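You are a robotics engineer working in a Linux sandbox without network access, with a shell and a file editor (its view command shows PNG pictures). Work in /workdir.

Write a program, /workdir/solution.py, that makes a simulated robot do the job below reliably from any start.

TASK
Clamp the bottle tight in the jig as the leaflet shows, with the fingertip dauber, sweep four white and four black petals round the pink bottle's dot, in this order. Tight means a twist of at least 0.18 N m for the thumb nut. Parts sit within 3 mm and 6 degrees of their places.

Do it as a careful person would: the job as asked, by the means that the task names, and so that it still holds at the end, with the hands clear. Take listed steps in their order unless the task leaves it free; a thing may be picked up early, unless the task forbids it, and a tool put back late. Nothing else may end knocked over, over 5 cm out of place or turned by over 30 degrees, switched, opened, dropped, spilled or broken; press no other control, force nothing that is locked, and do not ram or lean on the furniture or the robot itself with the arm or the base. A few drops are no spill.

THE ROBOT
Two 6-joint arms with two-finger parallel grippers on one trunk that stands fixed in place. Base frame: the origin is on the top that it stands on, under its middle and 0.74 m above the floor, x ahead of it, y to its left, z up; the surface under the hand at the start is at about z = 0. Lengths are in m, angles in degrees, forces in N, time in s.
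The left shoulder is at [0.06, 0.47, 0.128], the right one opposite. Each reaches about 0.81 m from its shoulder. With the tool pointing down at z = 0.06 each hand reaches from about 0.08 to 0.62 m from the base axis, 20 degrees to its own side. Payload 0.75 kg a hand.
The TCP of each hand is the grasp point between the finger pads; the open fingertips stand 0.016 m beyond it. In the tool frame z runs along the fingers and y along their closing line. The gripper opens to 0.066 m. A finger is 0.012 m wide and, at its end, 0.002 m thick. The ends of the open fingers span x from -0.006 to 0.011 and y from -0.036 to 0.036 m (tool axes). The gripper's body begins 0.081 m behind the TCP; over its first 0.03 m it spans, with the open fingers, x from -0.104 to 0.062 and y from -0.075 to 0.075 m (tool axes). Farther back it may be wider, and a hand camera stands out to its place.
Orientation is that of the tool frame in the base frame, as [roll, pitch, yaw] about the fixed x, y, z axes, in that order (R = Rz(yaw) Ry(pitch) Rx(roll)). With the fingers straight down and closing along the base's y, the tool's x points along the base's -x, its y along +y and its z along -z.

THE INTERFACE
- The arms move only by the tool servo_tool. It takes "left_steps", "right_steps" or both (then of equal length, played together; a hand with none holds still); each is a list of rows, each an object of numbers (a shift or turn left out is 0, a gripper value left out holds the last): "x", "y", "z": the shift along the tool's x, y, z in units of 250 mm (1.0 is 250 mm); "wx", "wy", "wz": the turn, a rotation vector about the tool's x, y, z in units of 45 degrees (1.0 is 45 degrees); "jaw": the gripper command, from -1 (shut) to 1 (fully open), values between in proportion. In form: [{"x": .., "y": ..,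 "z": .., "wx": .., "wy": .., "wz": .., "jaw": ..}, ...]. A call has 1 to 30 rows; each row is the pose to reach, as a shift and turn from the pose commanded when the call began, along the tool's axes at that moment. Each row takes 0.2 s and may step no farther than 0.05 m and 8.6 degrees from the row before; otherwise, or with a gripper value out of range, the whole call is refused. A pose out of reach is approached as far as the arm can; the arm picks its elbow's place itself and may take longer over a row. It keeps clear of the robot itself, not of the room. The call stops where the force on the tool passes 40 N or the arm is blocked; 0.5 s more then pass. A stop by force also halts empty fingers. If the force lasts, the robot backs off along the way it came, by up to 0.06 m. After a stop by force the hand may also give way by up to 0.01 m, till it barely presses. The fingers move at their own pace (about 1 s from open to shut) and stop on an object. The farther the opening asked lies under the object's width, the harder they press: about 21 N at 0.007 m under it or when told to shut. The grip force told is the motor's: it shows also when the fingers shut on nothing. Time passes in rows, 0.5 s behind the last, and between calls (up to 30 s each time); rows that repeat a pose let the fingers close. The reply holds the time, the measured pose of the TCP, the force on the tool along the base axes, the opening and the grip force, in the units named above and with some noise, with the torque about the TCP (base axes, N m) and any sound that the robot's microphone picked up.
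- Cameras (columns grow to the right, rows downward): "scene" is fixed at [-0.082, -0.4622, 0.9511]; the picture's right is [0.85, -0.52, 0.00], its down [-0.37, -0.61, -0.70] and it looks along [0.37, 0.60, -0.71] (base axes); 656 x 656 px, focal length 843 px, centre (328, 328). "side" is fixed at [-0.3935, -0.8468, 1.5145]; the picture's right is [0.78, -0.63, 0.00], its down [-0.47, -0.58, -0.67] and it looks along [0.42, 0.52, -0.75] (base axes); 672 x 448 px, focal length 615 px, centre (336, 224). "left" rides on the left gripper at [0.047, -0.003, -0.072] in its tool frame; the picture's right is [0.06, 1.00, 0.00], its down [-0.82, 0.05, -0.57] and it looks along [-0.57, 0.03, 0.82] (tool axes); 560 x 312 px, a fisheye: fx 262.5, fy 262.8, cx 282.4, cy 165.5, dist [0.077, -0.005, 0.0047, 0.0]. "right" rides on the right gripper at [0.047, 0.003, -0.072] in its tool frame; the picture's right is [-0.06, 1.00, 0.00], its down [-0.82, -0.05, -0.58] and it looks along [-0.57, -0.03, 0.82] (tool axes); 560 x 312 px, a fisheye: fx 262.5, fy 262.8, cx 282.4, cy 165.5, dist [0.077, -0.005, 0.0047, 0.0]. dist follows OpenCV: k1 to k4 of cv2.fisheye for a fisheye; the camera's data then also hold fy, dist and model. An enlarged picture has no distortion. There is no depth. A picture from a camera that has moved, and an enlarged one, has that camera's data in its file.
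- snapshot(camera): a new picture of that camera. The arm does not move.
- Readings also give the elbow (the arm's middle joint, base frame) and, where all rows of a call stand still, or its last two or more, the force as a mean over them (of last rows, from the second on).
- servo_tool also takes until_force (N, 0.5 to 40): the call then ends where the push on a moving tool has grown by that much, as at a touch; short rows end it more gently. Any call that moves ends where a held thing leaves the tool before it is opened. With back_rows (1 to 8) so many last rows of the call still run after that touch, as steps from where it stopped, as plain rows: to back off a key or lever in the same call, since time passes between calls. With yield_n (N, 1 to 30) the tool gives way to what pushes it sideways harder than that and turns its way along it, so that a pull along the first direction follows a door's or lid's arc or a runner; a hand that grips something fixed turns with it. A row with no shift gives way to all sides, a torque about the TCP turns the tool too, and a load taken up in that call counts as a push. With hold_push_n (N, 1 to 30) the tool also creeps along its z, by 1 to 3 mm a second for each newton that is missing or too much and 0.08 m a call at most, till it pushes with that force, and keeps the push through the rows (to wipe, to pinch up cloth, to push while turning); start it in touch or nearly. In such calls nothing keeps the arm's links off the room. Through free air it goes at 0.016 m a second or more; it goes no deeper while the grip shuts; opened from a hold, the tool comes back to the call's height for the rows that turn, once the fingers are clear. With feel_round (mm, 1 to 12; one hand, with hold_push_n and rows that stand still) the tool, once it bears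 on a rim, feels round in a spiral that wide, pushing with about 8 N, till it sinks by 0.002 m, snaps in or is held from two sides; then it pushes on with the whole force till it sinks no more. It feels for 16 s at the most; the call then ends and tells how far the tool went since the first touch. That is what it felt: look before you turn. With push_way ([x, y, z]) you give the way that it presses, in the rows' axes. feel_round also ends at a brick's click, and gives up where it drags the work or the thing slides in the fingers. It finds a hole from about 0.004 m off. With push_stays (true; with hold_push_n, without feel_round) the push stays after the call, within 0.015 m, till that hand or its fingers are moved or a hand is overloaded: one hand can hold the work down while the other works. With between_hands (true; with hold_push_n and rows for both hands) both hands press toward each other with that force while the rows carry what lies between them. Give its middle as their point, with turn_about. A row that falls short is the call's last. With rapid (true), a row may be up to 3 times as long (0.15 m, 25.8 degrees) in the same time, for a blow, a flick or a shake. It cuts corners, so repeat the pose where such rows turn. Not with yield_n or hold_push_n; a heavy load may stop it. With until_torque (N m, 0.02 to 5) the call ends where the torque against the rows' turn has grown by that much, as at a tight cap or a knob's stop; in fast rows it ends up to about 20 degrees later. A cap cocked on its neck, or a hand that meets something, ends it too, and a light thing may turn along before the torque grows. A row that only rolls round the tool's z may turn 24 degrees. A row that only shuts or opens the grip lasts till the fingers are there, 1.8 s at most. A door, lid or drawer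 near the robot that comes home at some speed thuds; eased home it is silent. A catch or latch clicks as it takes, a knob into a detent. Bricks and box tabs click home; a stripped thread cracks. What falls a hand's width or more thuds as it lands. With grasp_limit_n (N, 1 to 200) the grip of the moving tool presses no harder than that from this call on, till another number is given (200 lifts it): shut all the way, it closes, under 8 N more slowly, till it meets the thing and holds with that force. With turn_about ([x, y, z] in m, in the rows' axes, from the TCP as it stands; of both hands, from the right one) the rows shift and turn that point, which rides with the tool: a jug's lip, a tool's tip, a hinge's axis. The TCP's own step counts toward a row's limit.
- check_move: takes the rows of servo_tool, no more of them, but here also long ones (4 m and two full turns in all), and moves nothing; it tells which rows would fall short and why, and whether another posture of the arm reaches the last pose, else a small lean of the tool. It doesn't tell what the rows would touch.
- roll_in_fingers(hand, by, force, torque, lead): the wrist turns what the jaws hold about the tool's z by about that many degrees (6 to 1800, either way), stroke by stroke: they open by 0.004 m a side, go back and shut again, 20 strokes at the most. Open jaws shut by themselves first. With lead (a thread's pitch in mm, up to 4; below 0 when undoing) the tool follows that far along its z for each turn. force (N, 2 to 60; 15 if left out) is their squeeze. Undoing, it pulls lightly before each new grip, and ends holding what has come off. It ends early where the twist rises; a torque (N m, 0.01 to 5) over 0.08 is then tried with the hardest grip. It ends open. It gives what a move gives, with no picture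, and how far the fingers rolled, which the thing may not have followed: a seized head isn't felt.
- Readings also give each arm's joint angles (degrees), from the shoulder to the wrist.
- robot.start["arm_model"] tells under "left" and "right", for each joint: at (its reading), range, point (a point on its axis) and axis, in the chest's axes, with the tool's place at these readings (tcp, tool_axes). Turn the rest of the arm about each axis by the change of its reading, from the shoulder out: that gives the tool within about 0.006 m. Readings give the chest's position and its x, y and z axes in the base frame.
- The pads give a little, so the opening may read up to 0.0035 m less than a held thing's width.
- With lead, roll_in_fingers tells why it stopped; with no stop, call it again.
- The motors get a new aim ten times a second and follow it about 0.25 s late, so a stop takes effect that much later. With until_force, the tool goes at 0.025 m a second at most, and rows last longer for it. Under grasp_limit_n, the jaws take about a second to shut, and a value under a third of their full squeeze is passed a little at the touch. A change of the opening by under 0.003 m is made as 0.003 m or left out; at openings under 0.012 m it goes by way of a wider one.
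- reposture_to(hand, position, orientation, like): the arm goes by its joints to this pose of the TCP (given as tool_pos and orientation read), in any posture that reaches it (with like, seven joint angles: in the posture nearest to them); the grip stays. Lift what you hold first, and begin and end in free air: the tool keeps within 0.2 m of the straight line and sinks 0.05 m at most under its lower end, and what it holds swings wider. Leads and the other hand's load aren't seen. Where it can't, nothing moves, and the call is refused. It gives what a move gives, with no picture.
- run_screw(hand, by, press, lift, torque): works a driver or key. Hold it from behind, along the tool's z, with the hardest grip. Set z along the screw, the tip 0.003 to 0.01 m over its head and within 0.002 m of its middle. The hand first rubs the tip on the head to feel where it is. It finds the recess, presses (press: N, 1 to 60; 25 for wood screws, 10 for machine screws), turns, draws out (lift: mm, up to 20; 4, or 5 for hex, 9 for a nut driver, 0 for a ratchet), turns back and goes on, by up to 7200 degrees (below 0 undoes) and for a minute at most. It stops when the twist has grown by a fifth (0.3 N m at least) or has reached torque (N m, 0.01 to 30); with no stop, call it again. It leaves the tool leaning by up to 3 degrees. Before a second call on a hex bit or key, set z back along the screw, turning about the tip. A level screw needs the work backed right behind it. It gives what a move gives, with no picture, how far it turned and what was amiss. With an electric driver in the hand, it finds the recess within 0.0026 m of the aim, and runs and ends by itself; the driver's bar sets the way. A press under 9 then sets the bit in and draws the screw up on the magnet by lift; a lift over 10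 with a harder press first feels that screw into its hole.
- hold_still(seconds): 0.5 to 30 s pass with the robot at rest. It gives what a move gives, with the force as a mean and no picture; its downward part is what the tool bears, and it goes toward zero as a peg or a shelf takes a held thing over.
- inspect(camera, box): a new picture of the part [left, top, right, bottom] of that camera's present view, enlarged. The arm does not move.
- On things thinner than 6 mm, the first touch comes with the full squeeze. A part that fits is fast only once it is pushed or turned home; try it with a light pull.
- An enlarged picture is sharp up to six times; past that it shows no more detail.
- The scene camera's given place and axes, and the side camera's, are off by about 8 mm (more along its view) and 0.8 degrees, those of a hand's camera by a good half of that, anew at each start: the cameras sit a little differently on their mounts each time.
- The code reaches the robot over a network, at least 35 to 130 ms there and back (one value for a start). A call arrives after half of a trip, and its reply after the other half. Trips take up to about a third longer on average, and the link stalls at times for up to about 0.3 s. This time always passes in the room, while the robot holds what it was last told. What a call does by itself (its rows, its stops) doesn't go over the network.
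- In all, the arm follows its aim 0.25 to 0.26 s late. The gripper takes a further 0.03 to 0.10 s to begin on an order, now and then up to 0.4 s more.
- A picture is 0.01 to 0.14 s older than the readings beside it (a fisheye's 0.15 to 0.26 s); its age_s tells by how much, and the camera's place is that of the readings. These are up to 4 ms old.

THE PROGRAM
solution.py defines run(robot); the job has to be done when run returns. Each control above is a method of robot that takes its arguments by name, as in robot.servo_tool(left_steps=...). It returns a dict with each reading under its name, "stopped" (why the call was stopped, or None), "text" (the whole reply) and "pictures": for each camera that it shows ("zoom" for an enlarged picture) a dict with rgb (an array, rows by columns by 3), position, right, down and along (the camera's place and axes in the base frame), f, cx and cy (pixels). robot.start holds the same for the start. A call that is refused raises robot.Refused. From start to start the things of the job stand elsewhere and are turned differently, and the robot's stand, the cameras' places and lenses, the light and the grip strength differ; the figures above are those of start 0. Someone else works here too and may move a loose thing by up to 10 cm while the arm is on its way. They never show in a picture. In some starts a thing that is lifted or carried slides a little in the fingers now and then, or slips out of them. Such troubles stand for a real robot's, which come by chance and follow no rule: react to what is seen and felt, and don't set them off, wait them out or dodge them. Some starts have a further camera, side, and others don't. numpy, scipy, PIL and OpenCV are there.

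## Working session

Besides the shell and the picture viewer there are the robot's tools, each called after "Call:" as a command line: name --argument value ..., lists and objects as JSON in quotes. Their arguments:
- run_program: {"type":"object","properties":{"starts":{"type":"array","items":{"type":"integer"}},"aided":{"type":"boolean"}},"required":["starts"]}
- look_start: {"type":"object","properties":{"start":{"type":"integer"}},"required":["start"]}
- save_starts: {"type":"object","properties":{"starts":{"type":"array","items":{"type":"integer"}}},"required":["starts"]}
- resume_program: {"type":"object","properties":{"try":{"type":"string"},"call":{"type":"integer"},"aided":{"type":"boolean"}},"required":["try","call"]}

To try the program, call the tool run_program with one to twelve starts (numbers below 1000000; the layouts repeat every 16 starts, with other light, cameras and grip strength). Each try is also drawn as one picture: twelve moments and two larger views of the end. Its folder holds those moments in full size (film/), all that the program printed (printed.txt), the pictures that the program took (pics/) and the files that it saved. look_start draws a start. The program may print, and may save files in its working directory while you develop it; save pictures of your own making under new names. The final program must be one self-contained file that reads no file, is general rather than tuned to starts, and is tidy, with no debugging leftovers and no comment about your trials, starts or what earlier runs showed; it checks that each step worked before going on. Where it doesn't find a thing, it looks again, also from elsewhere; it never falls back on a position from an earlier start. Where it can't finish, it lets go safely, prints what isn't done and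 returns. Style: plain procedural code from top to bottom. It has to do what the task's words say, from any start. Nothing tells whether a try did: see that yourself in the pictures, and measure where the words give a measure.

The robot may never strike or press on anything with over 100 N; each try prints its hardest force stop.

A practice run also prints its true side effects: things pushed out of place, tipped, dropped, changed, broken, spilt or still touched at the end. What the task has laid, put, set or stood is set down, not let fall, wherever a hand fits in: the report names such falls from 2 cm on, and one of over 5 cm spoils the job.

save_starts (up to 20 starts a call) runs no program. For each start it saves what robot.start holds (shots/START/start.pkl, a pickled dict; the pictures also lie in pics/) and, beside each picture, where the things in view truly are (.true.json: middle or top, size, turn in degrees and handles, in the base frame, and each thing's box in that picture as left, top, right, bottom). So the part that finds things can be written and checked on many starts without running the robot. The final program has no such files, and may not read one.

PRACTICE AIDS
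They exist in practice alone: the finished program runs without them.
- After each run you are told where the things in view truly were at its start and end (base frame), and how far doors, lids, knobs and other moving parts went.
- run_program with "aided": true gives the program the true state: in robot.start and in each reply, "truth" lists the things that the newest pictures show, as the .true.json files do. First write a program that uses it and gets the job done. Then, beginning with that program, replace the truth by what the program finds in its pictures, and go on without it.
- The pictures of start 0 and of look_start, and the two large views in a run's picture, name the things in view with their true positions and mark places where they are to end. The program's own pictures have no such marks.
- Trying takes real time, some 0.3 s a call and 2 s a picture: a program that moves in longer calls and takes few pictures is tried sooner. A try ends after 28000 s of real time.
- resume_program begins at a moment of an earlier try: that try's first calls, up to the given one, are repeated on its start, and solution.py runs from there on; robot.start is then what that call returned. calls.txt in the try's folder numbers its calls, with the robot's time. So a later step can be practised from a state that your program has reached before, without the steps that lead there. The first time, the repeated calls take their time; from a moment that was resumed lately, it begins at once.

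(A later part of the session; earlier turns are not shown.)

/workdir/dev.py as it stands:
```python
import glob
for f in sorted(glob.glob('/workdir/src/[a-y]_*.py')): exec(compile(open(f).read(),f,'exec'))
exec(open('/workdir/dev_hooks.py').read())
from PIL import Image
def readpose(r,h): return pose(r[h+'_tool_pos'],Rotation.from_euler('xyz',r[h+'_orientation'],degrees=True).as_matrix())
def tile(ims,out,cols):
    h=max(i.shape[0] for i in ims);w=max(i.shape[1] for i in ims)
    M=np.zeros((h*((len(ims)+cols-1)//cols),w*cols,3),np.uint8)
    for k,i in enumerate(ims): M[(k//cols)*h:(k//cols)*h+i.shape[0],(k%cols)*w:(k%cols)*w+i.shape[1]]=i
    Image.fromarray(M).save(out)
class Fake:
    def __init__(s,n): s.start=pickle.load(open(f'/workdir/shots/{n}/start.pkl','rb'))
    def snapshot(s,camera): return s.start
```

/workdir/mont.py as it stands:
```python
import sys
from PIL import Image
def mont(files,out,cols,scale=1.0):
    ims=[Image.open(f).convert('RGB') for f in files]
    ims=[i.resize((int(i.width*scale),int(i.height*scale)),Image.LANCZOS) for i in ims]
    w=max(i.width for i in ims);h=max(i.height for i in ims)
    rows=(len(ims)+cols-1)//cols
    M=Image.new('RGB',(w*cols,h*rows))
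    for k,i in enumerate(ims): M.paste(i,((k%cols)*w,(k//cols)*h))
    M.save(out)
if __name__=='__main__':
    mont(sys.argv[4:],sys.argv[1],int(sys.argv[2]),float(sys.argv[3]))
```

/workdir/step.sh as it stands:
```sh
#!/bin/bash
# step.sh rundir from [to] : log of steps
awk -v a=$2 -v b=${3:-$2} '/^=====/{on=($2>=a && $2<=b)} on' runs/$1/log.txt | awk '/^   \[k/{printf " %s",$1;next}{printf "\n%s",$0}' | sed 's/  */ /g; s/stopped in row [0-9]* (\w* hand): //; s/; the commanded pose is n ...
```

```bash
cd /workdir; ./step.sh 042_start3 7 12 | cut -c1-130; ls /tmp/x*.py | tail -5; cat $(ls -t /tmp/x*.py | head -1)
```

```text
===== 7 fit_part saddle (0, -105, 6.0) 12 attempt 0 call 81 t 154.4
grasp [120.5 452.78 26.37] 7.5 180 (0, -30, 0)
grasp [ 79.03 199.96 -74.17] 1.2 180 (0, 0, 0)
saddle match 1.00 of 218 [-0.75 -0.1 -0.73 0.13 -0.19 -0.17] [k001]
saddle match 0.98 of 218 [-0.69 -0.2 0.28 -0.12 0.1 0.01] [k002]
settled [-0.89 -0.05 0.85 0.15 -0.24 0.06]
closed 10.9 22.4
load match 0.98 of 195 [-0.69 -0.17 -1.21 -0.7 0.12 -0.24] [k003]
load match 0.97 of 193 [-0.14 0. 0.39 -0.04 -0.51 -0.07] [k004]
fetched 0.7084914298916274 [ 0. -0.02 -1. ] [-20.03 0.44 38.74]
way with 5 vias; gaps [15.92 15.24 20. 20. 20. 20. 20. ]
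load match 0.96 of 194 [ 0.23 -0.15 -0.49 0.66 0.34 0.09] [k005]
jig match 0.88 of 348 [-0.59 1.35 0.89 -0.22 -0.47 0.05] [k006]
load match 0.98 of 194 [ 0.15 0.01 -0.23 0.02 -0.03 0.03] [k007]
jig match 0.95 of 275 [ 0.01 0.06 0.34 0.2 -0.02 0.05] [k008]
eased 10 [-0.4 -0.58 19.17 -0. -0.01 0.07]
load match 0.96 of 194 [ 0.14 -0.07 -0.1 0.31 0.08 -0.01] [k009]
jig match 0.94 of 282 [ 0.1 0.16 -0.03 -0.09 0.02 -0.07] [k010]
seen [-0.11 -0.63 19.27 0.22 -0.11 0.15]
load match 0.94 of 194 [ 0. -0.02 -0.05 0.03 0.07 0.01] [k011]
jig match 0.94 of 304 [-0.22 -0.27 0.06 0.05 -0.03 -0.01] [k012]
load match 0.96 of 194 [-0.1 0.08 0.1 -0.15 -0.05 0.04] [k013]
jig match 0.95 of 269 [-0.17 -0.18 0.07 -0.04 -0. 0.03] [k014]
eased 19 [-0.45 1.21 0.72 0.27 0.25 0.17]
load match 0.97 of 171 [-0.14 0.07 0.15 -0.06 0.21 0.34] [k015]
jig match 0.96 of 229 [-0.24 0.48 0.04 -0.12 -0.04 -0.06] [k016]
seen [-0.78 0.67 0.46 0.08 0.09 -0.11]
jig match 0.94 of 469 [ 1.01 -0.32 0.19 0.16 -0.06 0.08]
saddle match 0.98 of 194 [-0.38 0.13 0.21 0.25 0.03 -0.56] [k017]
SEATED saddle [-0.38 0.13 0.21 0.25 0.03 -0.56]
===== 8 fit_part saddle (0, -15, 6.0) 12 attempt 0 call 155 t 253.1
grasp [ 120.5 452.78 -153.63] 7.6 0 (0, -30, 0)
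way with 1 vias; gaps [20. 20. 11.85]
saddle match 0.99 of 179 [-0.57 -1.61 -0.02 -0.56 0.17 -0.79] [k018]
saddle match 0.99 of 151 [-0.17 1.09 1.66 -0.1 -0.12 -0.07] [k019]
settled [-0.81 -0.21 -0.84 -0.02 -0.09 0.01]
closed 10.9 22.3
load match 0.95 of 148 [ 0.88 -0.4 -0.29 0.46 0.03 -0.58] [k020]
load match 0.92 of 150 [-0.02 -0.01 0.13 -0.34 -0.2 0.19] [k021]
fetched 1.0388852019563517 [-0.5 0.01 -0.87] [-2.74 -0.24 49.81]
way with 5 vias; gaps [ 9.87 18.64 18.09 12.33 20. 20. 20. ]
load match 0.95 of 150 [-0.12 0.04 0.09 -0.12 0.06 0.1 ] [k022]
jig match 0.94 of 474 [ 1.03 1.55 1.28 -0.22 -0.36 -0.03] [k023]
load match 0.91 of 150 [ 0.26 0.01 -0.28 0.03 -0.01 0.03] [k024]
jig match 0.94 of 389 [ 0.08 -0.53 -0.51 0.07 0.09 0.32] [k025]
eased 22 [ 0.52 1.41 0.76 0.18 0.38 -0.21]
load match 0.81 of 123 [-1.74 0. -2.28 -0.02 3.12 0.22] [k026]
load match 0.87 of 75 [ 2.43 0.11 3.33 -0.61 22.3 0.45] [k027]
jig match 0.89 of 310 [-0.95 1. 0.9 0.02 0. -0.29] [k028]
seen [ 11.3 -0.05 -10.34 -0.48 -21.92 -0.06]
load match 0.79 of 96 [ 0.16 -0.04 0.33 -0.05 0.22 -0.1 ] [k029]
load match 0.88 of 113 [-5.79 0.15 8.04 3.78 0.29 -0.85] [k030]
jig match 0.96 of 453 [ 0.86 -0.35 -0.33 -0.07 -0.08 0.02] [k031]
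load match 0.90 of 135 [ 6.39 -0.56 -0.03 0.84 3.05 -0.25] [k032]
jig match 0.91 of 424 [-0.26 0.61 0.51 -0.13 -0.02 -0.04] [k033]
eased 15 [-1.09 0.76 -2.36 -0.66 0.71 -0.44]
load match 0.94 of 78 [ 0.24 0.07 -0.38 -0.22 -0.05 0.63] [k034]
jig match 0.93 of 405 [-0.85 -0.4 0.12 -0.16 -0.01 -0.09] [k035]
seen [-1.25 0.67 -1.7 -1.32 0.74 -0.42]
jig match 0.95 of 616 [ 1.31 -0.15 -0.47 -0.07 0.14 0.16]
saddle match 0.77 of 162 [0.63 0.32 0.4 0.07 0.36 0.7 ] [k036]
SEATED saddle [0.63 0.32 0.4 0.07 0.36 0.7 ]
===== 9 fit_part end stop (0, -154, 6.0) 12 attempt 0 call 231 t 344.1
grasp [ 156.98 375.74 -179.5 ] 0.7 0 (0, 0, 0)
grasp [ 156.72 275.38 -179.81] 0.9 0 (0, 0, 0)
way with 1 vias; gaps [20. 20. 20.]
end stop match 0.94 of 167 [ 4.8 0.88 -0.34 0.47 0.06 -0.08] [k037]
end stop match 1.00 of 116 [-1.15 -0.77 0.54 -0.42 -0.37 -0.58] [k038]
settled [-0.87 -0.46 0.59 0.17 -0.17 0.05]
closed 10.9 21.8
load match 0.96 of 118 [-1.82 -0.55 0.31 -0.82 -0.26 -0.11] [k039]
load match 0.91 of 140 [ 0.11 0.13 -0.11 0.39 -1.41 -0.21] [k040]
fetched 0.7062490943801834 [ 0.03 -0.01 -1. ] [-1.99 0.54 56.94]
way with 3 vias; gaps [ 9.64 20. 20. 20. 20. ]
load match 0.99 of 140 [-0.54 -0.15 3.73 0.41 1.87 0.02] [k041]
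jig match 0.98 of 236 [ 0.51 0.17 0.26 0.18 -0.64 0.05] [k042]
load match 0.98 of 140 [-0.01 0.05 0. -0.1 0.04 -0.08] [k043]
jig match 0.98 of 185 [ 0.19 0.22 -0.29 0.08 -0.23 0.04] [k044]
eased 14 [0.36 0.19 1.73 0.09 0.16 0.12]
load match 0.99 of 118 [ 0.27 -0.09 -0.09 0.23 0.22 0.31] [k045]
jig match 0.98 of 152 [-0.27 -0.07 -0.09 -0.04 0.02 0.07] [k046]
seen [ 0.56 0.51 1.89 0.27 -0.08 -0.27]
jig match 0.98 of 296 [ 0.91 -0.23 -0. -0.01 0.03 -0.04]
end stop match 1.00 of 122 [ 0.24 0.06 1.27 -0.11 -0.41 0.03] [k047]
SEATED end stop [ 0.24 0.06 1.27 -0.11 -0.41 0.03]
===== 10 fit_part end stop (0, 154, 6.0) 12 attempt 0 call 276 t 399.9
grasp [ 156.72 275.38 -179.81] 0.7 0 (0, 0, 0)
way with 1 vias; gaps [20. 20. 20.]
end stop match 0.90 of 140 [ 2.85 0.54 0.23 0.48 -0.11 -0.22] [k048]
end stop match 0.98 of 116 [-0.6 -1.06 -1.22 -0.62 -0.14 -0.29] [k049]
settled [-0.73 0.36 -0.53 -0.01 -0.25 0.14]
closed 10.9 22.7
load match 0.96 of 118 [-0.16 0.22 -0.77 0.11 -0.64 -0.18] [k050]
load match 0.98 of 140 [-0.29 -0.06 0.09 0.03 -2.71 0.13] [k051]
fetched 0.4559529214566339 [ 0.05 0. -1. ] [-2.01 -0.32 57.09]
way with 1 vias; gaps [ 7.23 20. 20. ]
load match 0.96 of 140 [-0.36 -0.06 0.31 0.07 0.08 0.05] [k052]
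jig match 0.96 of 256 [-0.12 -0.3 -0.92 0.08 -0.32 -0.1 ] [k053]
load match 0.99 of 140 [ 0.08 -0.04 -0.07 0.09 -0.03 0.12] [k054]
jig match 0.97 of 201 [-0.21 0.39 0.21 0.16 -0.09 0.02] [k055]
eased 23 [-2.05 1.2 -2.77 0.29 0.74 0.02]
load match 0.93 of 116 [ 0.89 0.13 -3.13 -1.76 0.66 -0.11] [k056]
jig match 0.96 of 149 [-0.51 -0.09 0.07 0.19 -0.13 0.19] [k057]
seen [-1.44 0.05 0.25 -1.27 0.21 -0.14]
jig match 0.98 of 335 [ 0.74 -0.26 -0.13 -0.41 0.18 -0.13]
end stop match 0.97 of 138 [-0.11 0.25 0.93 0.22 -0.45 0. ] [k058]
SEATED end stop [-0.11 0.25 0.93 0.22 -0.45 0. ]
===== 11 fit_part neck rest (0, 90, 18.0) 105 attempt 0 call 327 t 453.4
grasp [ 39.83 326.3 -118.91] 2.9 0 (1, 0, 0)
neck rest match 0.99 of 343 [ 0.17 -0.66 -0.53 -0.44 -0.03 0.02] [k059]
neck rest match 0.99 of 332 [ 0.08 -0.33 0.09 0.01 0. -0.12] [k060]
settled [-0.31 0.07 0.78 -0.17 -0.04 0.15]
closed 19.099999999999998 21.8
load match 0.99 of 316 [-0.28 -0.02 0.13 -0.18 -0.11 -0.02] [k061]
load match 1.00 of 316 [-0.03 -0.01 0.01 0.09 -0.08 0.04] [k062]
fetched 0.6013063550692814 [ 0. 0. -1.] [-30.23 -0.15 74.76]
way with 2 vias; gaps [20. 20. 20. 20.]
load match 0.98 of 315 [-0.23 0.01 0.49 -0.07 -0.26 0.01] [k063]
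jig match 0.86 of 444 [ 0.76 -0.28 0.61 -0.07 -0.15 0.07] [k064]
load match 0.97 of 315 [ 0.04 0. -0.08 -0.02 0.1 -0.05] [k065]
jig match 0.89 of 417 [ 0.38 0.15 0.17 -0.01 -0.18 -0.01] [k066]
eased 70 [-0.72 0.96 -2.09 0.15 0.22 -0. ]
load match 0.95 of 239 [ 0.42 0.05 -1.18 -0.39 0.13 0.02] [k067]
jig match 0.89 of 308 [-1.27 0.08 -0.9 0.04 -0.04 -0.15] [k068]
seen [-1.49 0.42 -0.07 -0.2 0.13 0.12]
jig match 0.93 of 403 [ 0.86 0.04 0.47 -0.04 -0.05 0.02]
neck rest match 0.98 of 313 [-1.18 0.54 0.27 0.02 0.26 0.14] [k069]
SEATED neck rest [-1.18 0.54 0.27 0.02 0.26 0.14]
===== 12 fit_bottle attempt 0 call 423 t 539.8
way with 1 vias; gaps [20. 20. 20.]
jig match 0.96 of 217 [-0.27 0.03 -0.28 0.11 -0.22 0.26]
bottle match 1.00 of 222 [ 1.36 -0.1 -0.9 -0. 0.25 0.03] [k070]
jig match 0.97 of 176 [ 0.83 0.03 -0.59 0.23 0.13 0.06]
bottle match 0.98 of 152 [ 0.05 -0.17 0.94 0. -0.25 0.08] [k071]
closed 50.7
lifted 49.5
load match 0.93 of 114 [-0.56 0.32 0.97 1.87 0.26 -1.04] [k072]
held 49.5 [-29.99 0.98]
load match 0.97 of 114 [ 0.24 -0.06 0.18 0.02 -0.17 -0.03] [k073]
jig match 0.94 of 51 [-0.99 0.97 0.71 0.11 0.02 -0.06] [k074]
over [-3.78 -0.51 11.11 0.06 -0.29 0.39] 49.5 [-30.28 0.88]
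load match 0.97 of 113 [ 2.94 -0.1 2.71 0.17 3.28 -0.56] [k075]
jig match 0.88 of 68 [-0.12 0.49 0.68 0.05 0.08 -0.02] [k076]
low 7 [-1.91 -1.17 13.95 -2.18 6.52 0.72] 47.6 [-33.71 2.51]
load match 0.96 of 113 [ 0.32 -0.08 0.01 0.16 0.84 -0.56] [k077]
jig match 0.91 of 69 [-0.77 0.42 -0.06 -0.22 0.12 0.08] [k078]
low 3.5 [-0.22 -1. 13.74 -0.79 6.39 0.22] 47.6 [-34. 2.38]
load match 0.96 of 113 [ 0.4 -0.15 0.3 0.05 2.91 -0.17] [k079]
jig match 0.88 of 51 [ 0.6 -0.61 -0.43 0.19 -0.05 -0.08] [k080]
low 0.8 [-0.28 -0.85 7.86 0. 0.58 -0.14] 47.199999999999996 [-34.37 2.4 ]
down [-2.07 -0.93 3.37 0.2 0.73 -0.05] 47.199999999999996 [-1.6 -0.8 7.1]
pushed [-2.17 -0.92 3.36 0.2 0.73 -0.05] 47.199999999999996
way with 0 vias; gaps [20. 20.]
jig match 0.85 of 286 [ 0.49 0.66 0.12 0.36 -0.37 0.06]
bottle match 0.80 of 205 [ 4.27 -0.78 0.34 0. -0. 0.67] [k081]
bottle off [ 4.27 -0.78 0.34 0. -0. 0.67] {True: 0.0035, False: 0.0}
 TRUTH [([0.274, 0.103, 0.08], 0.0, 85)]
way with 0 vias; gaps [20. 20.]
jig match 0.85 of 146 [ 0.5 0.79 -0.67 0.31 0.07 -0.19]
closed 40.199999999999996
slid [-2.91 -1.18 1.55 -0.08 -0.25 0.31] [ 5. -9.9 -1.7]
way with 0 vias; gaps [20. 20.]
jig match 0.91 of 246 [ 1.06 0.53 -0.19 0.44 -0.55 0.03]
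bottle match 0.75 of 236 [ 3.24 -0.47 0.49 0. -0.03 0.62] [k082]
bottle off [ 3.24 -0.47 0.49 0. -0.03 0.62] {True: 0.0035, False: 0.0}
 TRUTH [([0.274, 0.105, 0.08], 0.0, 85)]
way with 1 vias; gaps [20. 20. 20.]
jig match 0.88 of 152 [ 0.37 0.63 -0.87 0.37 0.05 -0.2 ]
closed 42.099999999999994
slid [-5.05 -0.38 1.18 0.13 -0.27 0.23] [ 0.2 -6.7 -0.2]
way with 1 vias; gaps [20. 20. 20.]
jig match 0.89 of 247 [ 0.72 0.6 0.03 0.42 -0.35 0.04]
bottle match 0.70 of 220 [ 0.95 -0.33 0.41 0. -0.01 0.44] [k083]
bottle off [ 0.95 -0.33 0.41 0. -0.01 0.44] {True: np.float64(0.005771459663385999), False: 0.0}
 TRUTH [([0.275, 0.108, 0.08], 0.0, 85)]

/tmp/x5.py
/tmp/x6.py
/tmp/x7.py
/tmp/x8.py
/tmp/x9.py
def run(robot):
    robot,left,right,room=resume(robot,'/workdir/runs/036_start6/state_13.pkl')
    arm=left
    bottle=loose(room,BOTTLE)[0]
    place = laid(room["jig"], 0)
    grip = grip_pose(-50, 0, -8, CORNER)
    set_opening(arm, 60, 2)
    for move in (-4,-4,3,4,0):
        t=[t['centre'] for t in robot.snapshot(camera='scene')['truth'] if 'pink' in t['name']][0]
        for name,T in (('C',aimed(arm,carry(place,[-0.10,0,0]),0.2,180,10)),('D',aimed(arm,carry(place,[-0.10,0,0]),0.2,-90,10)),('B',place@shift(-0.06,0,0.08)@grip),('A',place @ grip @ shift(z=-0.075))):
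            travel(arm, room, T)
            view=snapshot(arm)
            sight_jig(arm, room, view)
            record(name,arm,view,truth=t,room=room)
            seen = placed(bottle["shape"], place, (6, 0.7, 0.7), (0, 0.3, 0.3))
            blockers = own_blockers(arm, hand_pose(arm)) + obstacles(arm, room, bottle)
            seen["pose"] = search(view, hand_pose(arm) @ arm["mount"], seen, blockers, np.diag(seen["spread"] ** 2), 1200)
            fit([view], hand_pose(arm) @ arm["mount"], [seen], blockers, reaches=(4, 3, 2, 2))
            keep(name,view,hand_pose(arm) @ arm["mount"], [seen], blockers)
            debug("VIEW",name,"true %.0f"%(110-t[1]*1000),gap(place,seen["pose"]),"%.2f of %d"%(seen["match"],seen["count"]))
        if not move: break
        bottle["pose"]=place@shift(0.11-t[1])
        glide(arm, bottle["pose"] @ grip, 8)
        settle(arm, bottle["pose"] @ grip, (1.5, 1.0, 1.5), 1.0)
        set_opening(arm, 0, 3)
        arm["load"], arm["grip"] = bottle, inv(hand_pose(arm)) @ bottle["pose"]
        settle(arm, bottle["pose"]@shift(move*MM), (0.5, 3, 3), 3, point=arm["grip"])
        debug("slid", move, show(off_place(arm, place)),arm["force"]);truth(arm["robot"], "pink")
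        let_go(arm, 60)
    dump()
```

```bash
cd /workdir; d=runs/042_start3; python3 mont.py /tmp/m.png 2 0.7 $d/k025* $d/k026* $d/k027* $d/k032* $d/k034* $d/k036*
```

```text
(no output)
```

View /tmp/m.png

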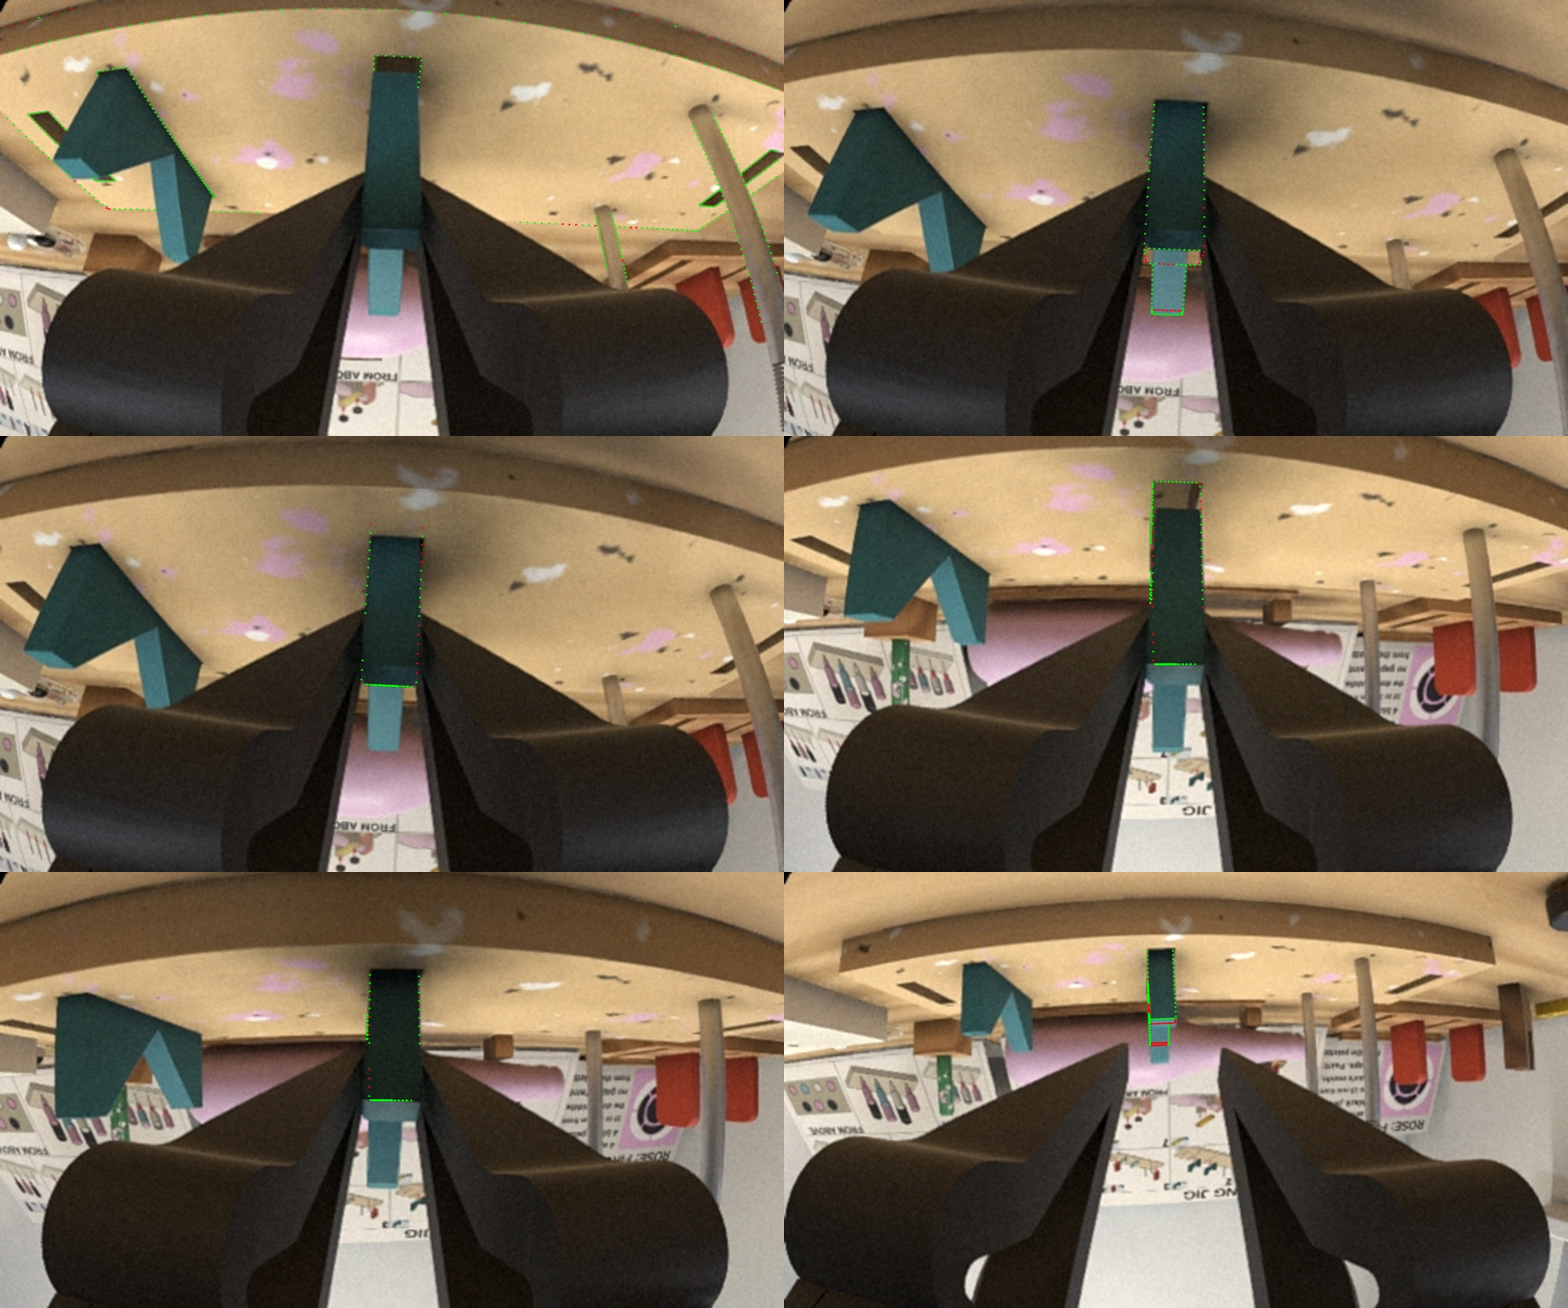

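```bash
cd /workdir; grep -l "left the tool\|has slipped" runs/*/log.txt runs/*/printed.txt 2>/dev/null | head -40; ./step.sh 042_start14 11 12 | head -40; ls runs/042_start14 | grep -v "^k\|state"; ls runs | sed 's/_.*//' | sort | uniq -c | tail -15
```

```text
runs/036_start5/log.txt
runs/036_start7/log.txt
runs/036_start8/log.txt
runs/041_start1/log.txt
runs/041_start10/log.txt
runs/041_start3/log.txt
runs/041_start7/log.txt
runs/041_start9/log.txt
runs/042_start14/log.txt
runs/014_start0/printed.txt

===== 11 fit_part neck rest (0, 90, 18.0) 105 attempt 0 call 283 t 425.7
grasp [ 54.46 329.55 -152.99] 2.4 0 (1, 0, 0)
neck rest match 0.99 of 346 [ 0.59 0.98 -0.01 0.08 -0.22 0.07] [k046]
neck rest match 0.97 of 334 [-0.31 -0.16 0.27 0.13 0.19 -0.08] [k047]
settled [ 0.75 0.2 1.32 -0.08 0.27 0.41]
closed 19.0 33.5
load match 0.97 of 320 [-0.29 0.14 -0.21 -0.23 -0.06 0.13] [k048]
Trouble: the left arm the held thing left the tool
jig match 0.99 of 112 [-0.33 0.05 -0.22 0.18 -0.22 -0.03]
jig match 0.92 of 346 [-0.11 -0.63 -0.19 -0. 0.09 -0.1 ]
jig match 0.92 of 229 [ 0.27 0.26 -0.49 0.11 0.05 -0.09]
jig match 0.99 of 136 [-0.51 0.1 -0.34 0.01 0.32 -0.07]
jig match 0.95 of 441 [-0.17 -0.17 -0.53 -0.19 0.21 -0.09]
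jig match 0.97 of 255 [-0.22 0.19 -0.45 0.01 -0.03 0.08]
jig match 1.00 of 205 [ 0.03 0.38 -0.7 0.02 0.19 0.04]
jig match 0.99 of 415 [-0.81 0.47 -0.29 -0.05 0.34 -0.03]
jig match 1.00 of 42 [ 0.24 -0.03 0.08 0. 0.17 0.14]
jig match 1.00 of 91 [ 0.07 0.07 0.18 -0.12 0.08 0.01]
 bottle [155.59 -9.32 40. -90.03] peak 0.88 colour 0.76 views 2
 neck rest [ 42.74 327.62 -0. -152.09] peak 0.68 colour 0.83 views 3
 clamp bar [-127.91 191.56 -0. 3.8 ] peak 0.85 colour 0.82 views 4
 thumb nut [151.43 455.66 -0. 106.34] peak 0.71 colour 0.45 views 3
 thumb nut [-40.23 421.11 -0. 149.17] peak 0.65 colour 0.51 views 2
 thumb nut [-209.67 -295.89 -0. -59.07] peak 0.48 colour 0.63 views 0
 thumb nut [-176.29 -275.08 -0. 98.52] peak 0.55 colour 0.40 views 0
 thumb nut [ 57.72 -250.17 -0. 113.35] peak 0.39 colour 0.49 views 0
 thumb nut [ 74.81 -212.04 -0. -175.33] peak 0.36 colour 0.32 views 0
 thumb nut [ -3.95 518.77 -0. -52.13] peak 0.32 colour 0.24 views 0
 thumb nut [-33.39 517.78 -0. -47.8 ] peak 0.26 colour 0.14 views 0
===== 12 fit_part neck rest (0, 90, 18.0) 105 attempt 1 call 320 t 477.2
grasp [ 42.74 327.62 -152.09] 2.5 0 (1, 0, 0)
neck rest match 0.97 of 344 [ 0.33 0.9 -0.05 -0.04 -0.5 0.01] [k049]
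neck rest match 0.99 of 334 [ 0.01 0.18 0.18 0.24 0.37 -0.1 ] [k050]
settled [ 0.6 0.26 0.5 -0.09 -0.15 0.03]
closed 19.0 33.1
load match 0.98 of 319 [-0.29 0.11 -0.82 0.32 -0.23 0.05] [k051]
load match 0.98 of 319 [-0.04 0. 0.07 -0.05 -0.17 0.04] [k052]
fetched 0.5576540937665794 [ 0. 0.01 -1. ] [-31.24 -0.59 74.08]
way with 2 vias; gaps [18.23 20. 20. 20. ]
calls.txt
film
film.png
log.txt
pics
printed.txt
records.pkl
solution.py
trace.txt
      1 028
      1 029
      1 030
     12 031
      1 032
      1 033
      1 034
      1 035
     12 036
      1 037
      1 038
      1 039
      1 040
     12 041
     12 042
```

```bash
cd /workdir; for f in 036_start5 036_start7 036_start8 041_start1 041_start10 041_start3 041_start7 041_start9; do echo "## $f"; grep -n -m1 -B7 "left the tool\|has slipped" runs/$f/log.txt | grep -v "\[k" | cut -c1-140; done; grep -n "snapshot\|left the tool" runs/042_start14/calls.txt | sed -n 1,3p; sed -n 293,305p runs/042_start14/calls.txt | cut -c1-200
```

```text
## 036_start5
327-===== 14 fit_bottle attempt 1 call 384 t 696.0
328-load match 0.27 of 101 [ 0.76  0.05 -1.98  0.   -1.47 -0.03]
330-load match 1.00 of 102 [ -1.77   0.6  -18.96  -0.    15.3    0.67]
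332-jig match 1.00 of 2 [-0.08  0.26 -0.13 -0.04 -0.01 -0.01]
334:Trouble: the left arm stopped in row 1 (left hand): the held thing left the tool
## 036_start7
203-neck rest match 0.95 of 295 [ 0.02  0.02  0.4   0.07 -0.14 -0.02]
205-settled [-0.1  -0.07  1.28  0.24 -0.12  0.07]
206-closed 22.9 23.5
207-load match 0.90 of 215 [-2.42  1.01  0.84  3.8   0.07  0.01]
209:Trouble: the left arm stopped in row 6 (left hand): the held thing left the tool
## 036_start8
286-pushed [-4.82  1.31 83.61  1.29  0.43  0.78]
287-   push: None 640.4 [-1.16  0.82 11.14]
288-load match 0.96 of 310 [ 5.49 -1.15 -0.96 -0.86 -4.69  0.25]
290-jig match 0.90 of 388 [-0.07  0.25  0.33  0.11 -0.03  0.08]
292-seen [ 0.64  0.18 82.24  0.57 -4.25  0.9 ]
293:Trouble: the left arm stopped in row 10 (left hand): the held thing left the tool
## 041_start1
516-seen [-2.96 -0.08 -0.2  -0.3  -0.48  0.1 ]
517-load match 0.62 of 45 [-2.8   0.05 -1.9  -0.26 12.46  0.17]
519-load match 0.68 of 44 [-1.58 -0.01 -4.11  3.21 19.69 -0.35]
521-jig match 0.96 of 45 [-0.4   0.24  0.13  0.04  0.05 -0.03]
523:Trouble: the left arm stopped in row 5 (left hand): the held thing left the tool
## 041_start10
218-jig match 0.98 of 204 [ 0.    0.32  0.49  0.36 -0.04 -0.01]
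220-eased 52 [  1.09   0.14 -29.68   0.69   0.66   0.5 ]
221-load match 0.54 of 92 [-1.62  0.13 -6.1  -0.41 -0.8   0.04]
223-load match 0.54 of 92 [-1.51  0.13 -6.31 -0.53 -0.6   0.11]
225:Trouble: the end stop has slipped in the fingers
## 041_start3
174-jig match 1.00 of 204 [-0.39  0.5   0.17  0.31 -0.16  0.09]
176-Trouble: the left arm stopped in row 1 (left hand): the force on the tool passed its limit at 46 N (the readings are from after the stop
177-load match 0.44 of 86 [-1.28  0.09  0.74 -0.32  0.32  0.07]
179-load match 0.40 of 78 [ 0.22 -0.06  2.53 -2.56 -9.82  0.36]
181:Trouble: the end stop has slipped in the fingers
## 041_start7
788-load match 0.67 of 45 [ 0.25 -0.12 -0.02  0.22 -2.16  0.  ]
790-load match 0.41 of 86 [-2.5   0.12 -0.53 -0.08 -3.62 -0.01]
792-load match 0.47 of 135 [-10.38   4.53  26.7   -1.08 -45.48  -0.87]
794:Trouble: the dauber has slipped in the fingers
## 041_start9
263-jig match 0.88 of 415 [ 0.47  0.52 -0.32  0.08 -0.01  0.1 ]
265-Trouble: the left arm stopped in row 1 (left hand): the force on the tool passed its limit at 42 N (the readings are from after the stop
266-load match 0.24 of 164 [ 4.   -0.12  1.68 -0.11 -5.06 -0.13]
268-load match 0.22 of 168 [ 3.23  0.13  5.42  1.25 -3.45  0.47]
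270:Trouble: the neck rest has slipped in the fingers
1:1 0.1 s snapshot
4:4 12.8 s snapshot
7:7 16.1 s snapshot
293 438.3 s servo_tool
294 439.9 s servo_tool
295 440.0 s snapshot
296 442.8 s servo_tool
297 444.4 s hold_still
298 446.0 s servo_tool
299 447.8 s servo_tool
300 449.3 s servo_tool
301 453.9 s servo_tool
302 454.1 s snapshot
303 456.0 s servo_tool
304 456.1 s snapshot
305 458.1 s servo_tool
```

```bash
cd /workdir; for s in 0 1 2 3 4 5 7 9 10 12 13 14; do echo "start $s"; grep -v "^   \[k" runs/042_start$s/log.txt | grep -B1 "^SEATED\|^bottle off" | grep match | awk '{printf "%s %s | ", $1, $0}' | sed 's/  */ /g; s/\(saddle\|end\|neck\|clamp\|thumb\|bottle\) \(saddle\|end stop\|neck rest\|clamp bar\|thumb nut\|bottle\) match/\2/g' | sed 's/\[[^]]*\]//g; s/  */ /g'; echo; done; grep -h -B2 "SEATED thumb" runs/042_start*/log.txt | grep "SEATED" | cut -c1-80
```

```text
start 0
saddle 0.99 of 201 | saddle 0.89 of 210 | end stop 0.96 of 151 | end stop 0.92 of 170 | neck rest 0.98 of 380 | bottle 1.00 of 203 | bottle 1.00 of 196 | clamp bar 0.97 of 175 | thumb nut 0.99 of 87 | thumb nut 0.91 of 65 | thumb nut 0.98 of 91 | 
start 1
saddle 0.98 of 208 | saddle 0.97 of 208 | end stop 0.97 of 140 | end stop 0.91 of 157 | neck rest 0.97 of 371 | bottle 1.00 of 198 | bottle 1.00 of 198 | clamp bar 0.99 of 217 | thumb nut 0.98 of 87 | thumb nut 0.91 of 92 | 
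start 2
saddle 0.96 of 195 | saddle 0.93 of 194 | end stop 0.91 of 139 | end stop 0.91 of 137 | neck rest 0.95 of 379 | bottle 0.99 of 185 | bottle 0.97 of 193 | clamp bar 0.99 of 157 | thumb nut 0.89 of 91 | thumb nut 0.92 of 91 | 
start 3
saddle 0.98 of 194 | saddle 0.77 of 162 | end stop 1.00 of 122 | end stop 0.97 of 138 | neck rest 0.98 of 313 | bottle 0.80 of 205 | bottle 0.75 of 236 | bottle 0.70 of 220 | clamp bar 0.94 of 194 | clamp bar 0.99 of 194 | clamp bar 0.97 of 195 | clamp bar 0.83 of 197 | clamp bar 0.94 of 168 | thumb nut 0.92 of 91 | thumb nut 0.91 of 89 | 
start 4
saddle 0.97 of 197 | saddle 0.95 of 136 | end stop 0.84 of 138 | end stop 0.96 of 129 | neck rest 0.98 of 316 | bottle 1.00 of 183 | clamp bar 0.99 of 183 | thumb nut 0.95 of 91 | thumb nut 0.97 of 58 | thumb nut 0.95 of 91 | 
start 5
saddle 0.98 of 172 | saddle 1.00 of 110 | end stop 0.93 of 138 | end stop 0.98 of 122 | neck rest 0.98 of 313 | bottle 1.00 of 209 | bottle 1.00 of 206 | clamp bar 0.97 of 155 | thumb nut 0.95 of 91 | thumb nut 1.00 of 52 | thumb nut 0.96 of 91 | 
start 7
saddle 0.92 of 194 | saddle 0.89 of 194 | end stop 0.97 of 117 | end stop 0.90 of 164 | neck rest 0.95 of 238 | bottle 0.99 of 204 | bottle 0.99 of 203 | clamp bar 0.96 of 158 | thumb nut 0.90 of 90 | thumb nut 0.85 of 88 | 
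start 9
saddle 0.95 of 200 | saddle 0.93 of 208 | end stop 0.88 of 137 | end stop 0.89 of 147 | neck rest 0.95 of 292 | bottle 1.00 of 202 | bottle 0.99 of 202 | clamp bar 1.00 of 234 | thumb nut 0.89 of 90 | thumb nut 0.91 of 90 | 
start 10
saddle 0.90 of 196 | saddle 0.97 of 167 | end stop 0.99 of 122 | end stop 1.00 of 122 | neck rest 0.99 of 380 | bottle 0.99 of 206 | bottle 0.99 of 203 | clamp bar 0.98 of 157 | thumb nut 0.90 of 91 | thumb nut 0.79 of 90 | 
start 12
saddle 0.94 of 198 | saddle 0.99 of 101 | end stop 0.93 of 138 | end stop 0.95 of 138 | neck rest 0.98 of 315 | bottle 0.99 of 173 | bottle 1.00 of 170 | clamp bar 0.96 of 159 | thumb nut 0.92 of 91 | thumb nut 0.88 of 91 | 
start 13
saddle 0.91 of 194 | saddle 0.95 of 194 | end stop 0.97 of 138 | end stop 0.93 of 138 | neck rest 0.98 of 314 | bottle 0.98 of 191 | bottle 0.98 of 189 | clamp bar 0.96 of 155 | thumb nut 0.91 of 91 | thumb nut 0.91 of 91 | 
start 14
saddle 0.93 of 194 | saddle 0.89 of 108 | end stop 0.91 of 138 | end stop 0.90 of 138 | neck rest 0.97 of 313 | bottle 0.99 of 153 | bottle 0.99 of 163 | clamp bar 0.96 of 137 | thumb nut 0.96 of 91 | thumb nut 0.95 of 66 | thumb nut 0.91 of 91 | 
SEATED thumb nut [ 0.    0.06  2.19 -0.03  0.19  0.  ]
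SEATED thumb nut [-0.41 -0.2   3.68  0.07  0.08  0.  ]
SEATED thumb nut [-0.19 -0.3   0.93 -0.06  0.09 -0.  ]
SEATED thumb nut [-0.02  0.2   2.69 -0.09  0.28 -0.  ]
SEATED thumb nut [-2.14 -0.36 -0.75  0.07 -0.54 -0.  ]
SEATED thumb nut [-0.71  0.08  0.34  0.06 -0.04 -0.  ]
SEATED thumb nut [-0.47  0.07  1.47 -0.1   0.11  0.  ]
SEATED thumb nut [ 0.29 -0.72  1.47  0.1   0.11 -0.  ]
SEATED thumb nut [-1.02 -0.65 -0.27  0.15 -0.28 -0.  ]
SEATED thumb nut [-0.14 -0.23  0.97  0.07  0.1   0.  ]
SEATED thumb nut [ 0.79 -0.43  0.88 -0.03  0.21 -0.  ]
SEATED thumb nut [-0.54  0.14  1.09  0.06  0.15 -0.  ]
SEATED thumb nut [ 0.13 -0.5   3.11  0.02  0.2   0.  ]
SEATED thumb nut [ 0.2  -0.44  2.25 -0.11  0.18  0.  ]
SEATED thumb nut [-0.95  0.07 -0.01  0.07  0.16 -0.  ]
SEATED thumb nut [-0.38 -0.52  0.11  0.03  0.09  0.  ]
SEATED thumb nut [-0.97 -0.29  0.09  0.1   0.01 -0.  ]
SEATED thumb nut [-0.1  -0.62  1.51 -0.02  0.24  0.  ]
SEATED thumb nut [-0.5  -0.33  1.22 -0.05 -0.02  0.  ]
SEATED thumb nut [-0.45  0.09  3.83  0.03 -0.02  0.  ]
SEATED thumb nut [ 0.1  -0.36  1.79 -0.07  0.08 -0.  ]
SEATED thumb nut [-0.61 -0.29  0.77  0.04 -0.1  -0.  ]
SEATED thumb nut [-0.25 -0.33  3.84 -0.03 -0.02  0.  ]
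SEATED thumb nut [ 0.07 -0.42  1.9  -0.03  0.08 -0.  ]
SEATED thumb nut [-0.35 -0.79  0.66  0.11  0.04  0.  ]
SEATED thumb nut [-0.42 -0.4   0.71 -0.02  0.19  0.  ]
SEATED thumb nut [-1.62  0.03 -0.21  0.17  0.03 -0.  ]
SEATED thumb nut [-0.82 -0.23 -0.5   0.03  0.15 -0.  ]
```

```bash
cd /workdir; ls *.png *.jpg leaf* notes* 2>/dev/null; cat tools/unroll.py; python3 tools/unroll.py runs/042_start10 w
```

```text
import sys
exec(open('/workdir/dev.py').read())
R=pickle.load(open(sys.argv[1]+'/records.pkl','rb'))
ims=[]
for r in R:
    if r['name']!=(sys.argv[2] if len(sys.argv)>2 else 'z'): continue
    v=r['view'];cam=r['tool']@r['mount'];dot=r['dot']
    a,b=np.meshgrid(np.arange(-30,30,.25)*MM,np.arange(-50,50,.25)*MM)
    px=project(v,carry(inv(cam),round_dot(dot,-b,-a)))
    im=sample(v['rgb'],px);im[~in_frame(v,px,0)]=0;im=im.copy()
    g=im.astype(float).mean(-1);m=(np.hypot(a,b)<.012);w=np.clip(np.percentile(g[m],85)*.8-g,0,None)*m
    print(len(ims),(w*-b).sum()/w.sum()/MM,(w*-a).sum()/w.sum()/MM)
    for q in(10,19): cv2.circle(im,(120,200),q*4,(0,255,0),1,cv2.LINE_AA)
    ims.append(im)
tile(ims,'/tmp/m.png',5)
0 0.41278715714287345 0.24852671848007968
1 -0.9607826679801447 -0.11312642373213297
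2 -0.5324379774126121 -0.16608936043613845
3 3.210064121152663 -0.28743282320069125
4 4.047254318030676 -0.28578779055133563
5 0.616039721571269 -0.13794226471394969
6 0.9158775825614455 -0.16176030253803014
7 3.759949252295871 -0.15870441321060727
8 3.7802484259391003 0.03829325554923164
9 2.1764951343321157 -2.423731240143178
10 2.1881363103523275 -2.356254559165701
11 2.445317458315995 -1.4637630505503922
12 2.6725379934099927 -1.1797874712725518
13 2.9032741755777107 -0.8147144592238346
14 2.8898947570758096 -0.5467153072137965
15 3.259961716046656 -0.6778946980931646
16 3.0806243114293346 -0.48287012812106006
17 3.230983288931945 -0.8628735771373215
18 3.1145177207883816 -0.6115969060767538
19 3.206079693592672 -0.9605166009090698
```

View /tmp/m.png

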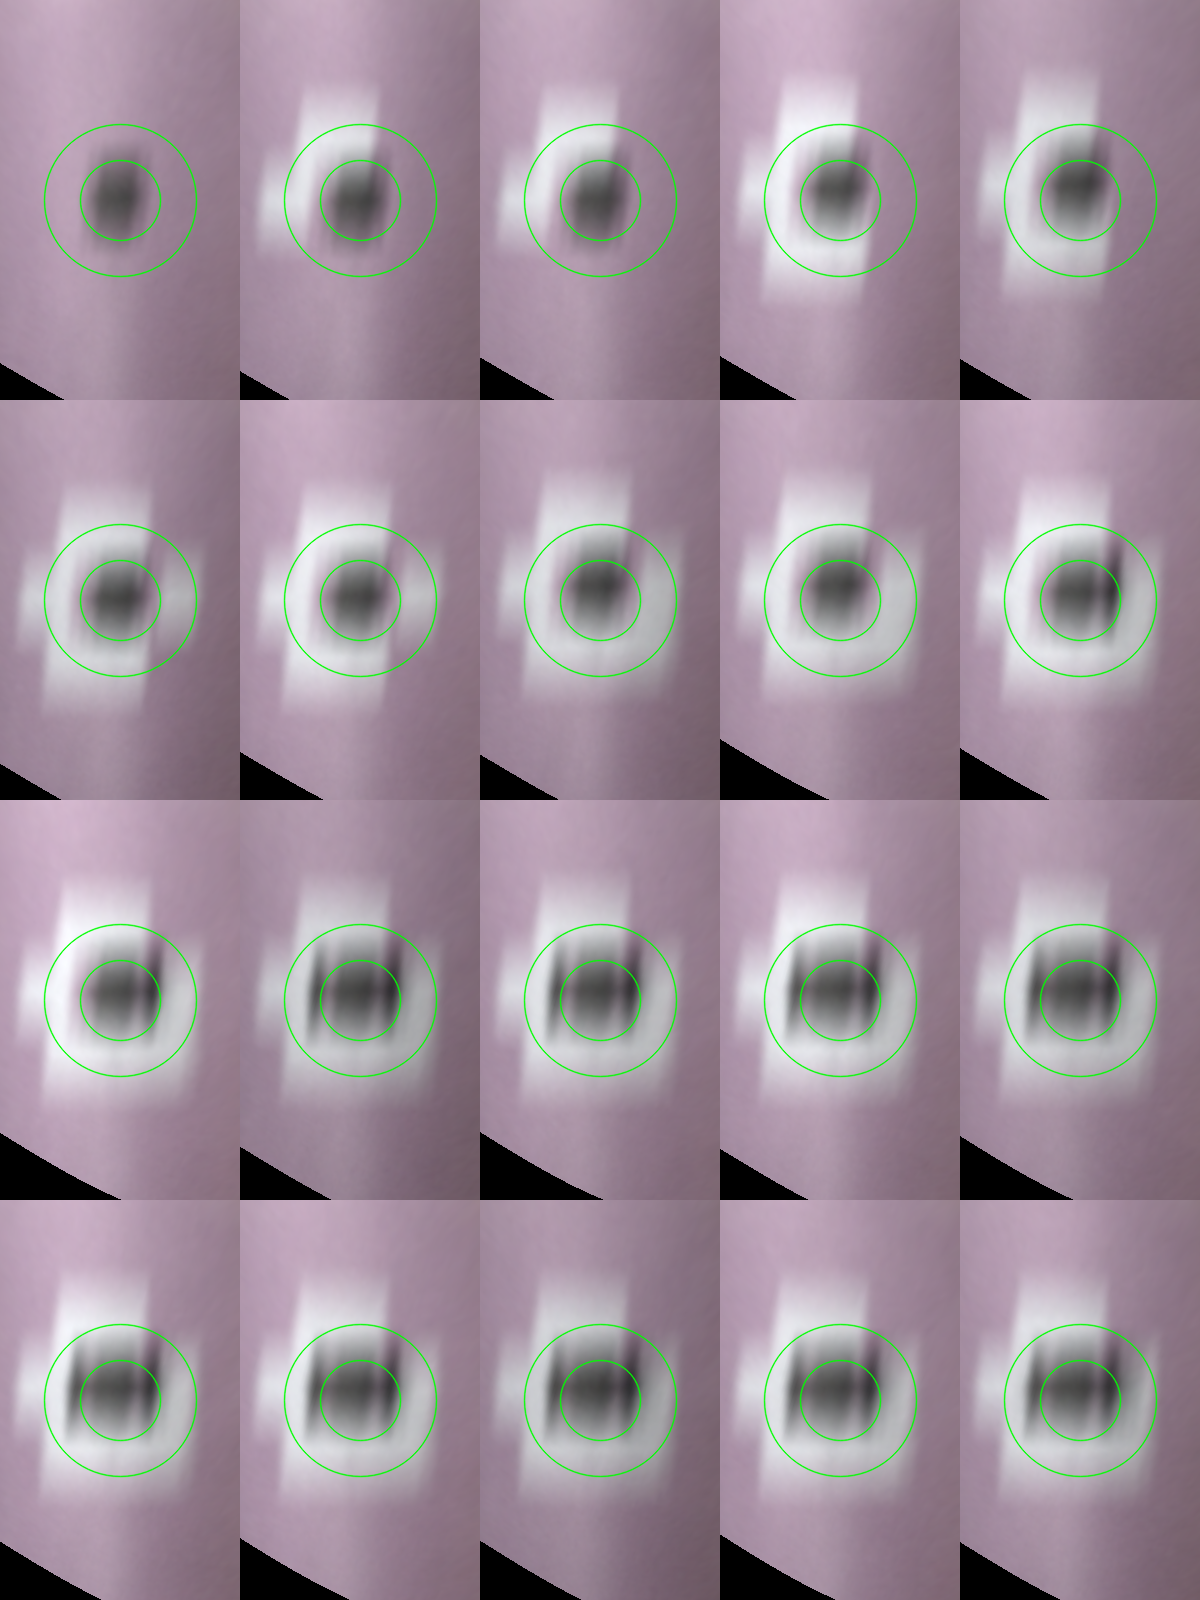

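```bash
cd /workdir; ls; for d in runs/00[1-6]*; do echo $d $(ls $d/pics/*.png 2>/dev/null | wc -l) $(ls $d/pics | grep -c zoom); done
```

```text
__pycache__
build.sh
dev.py
dev_hooks.py
dev_vis.py
last.sh
mont.py
pics
runs
shots
solution.py
src
start0
step.sh
sum.sh
tools
zs.py
runs/001_start0 19 30
runs/003_start0 18 0
runs/004_start0 78 28
runs/004_start3 78 28
runs/004_start5 78 28
runs/005_start0 4 0
runs/005_start1 4 0
runs/006_start0 4 0
runs/006_start1 4 0
```

```bash
cd /workdir; ls runs/001_start0/pics/*zoom*.png runs/004_start0/pics/*zoom*.png | wc -l; python3 mont.py /tmp/m.png 5 0.4 runs/001_start0/pics/*zoom*.png
```

```text
29
```

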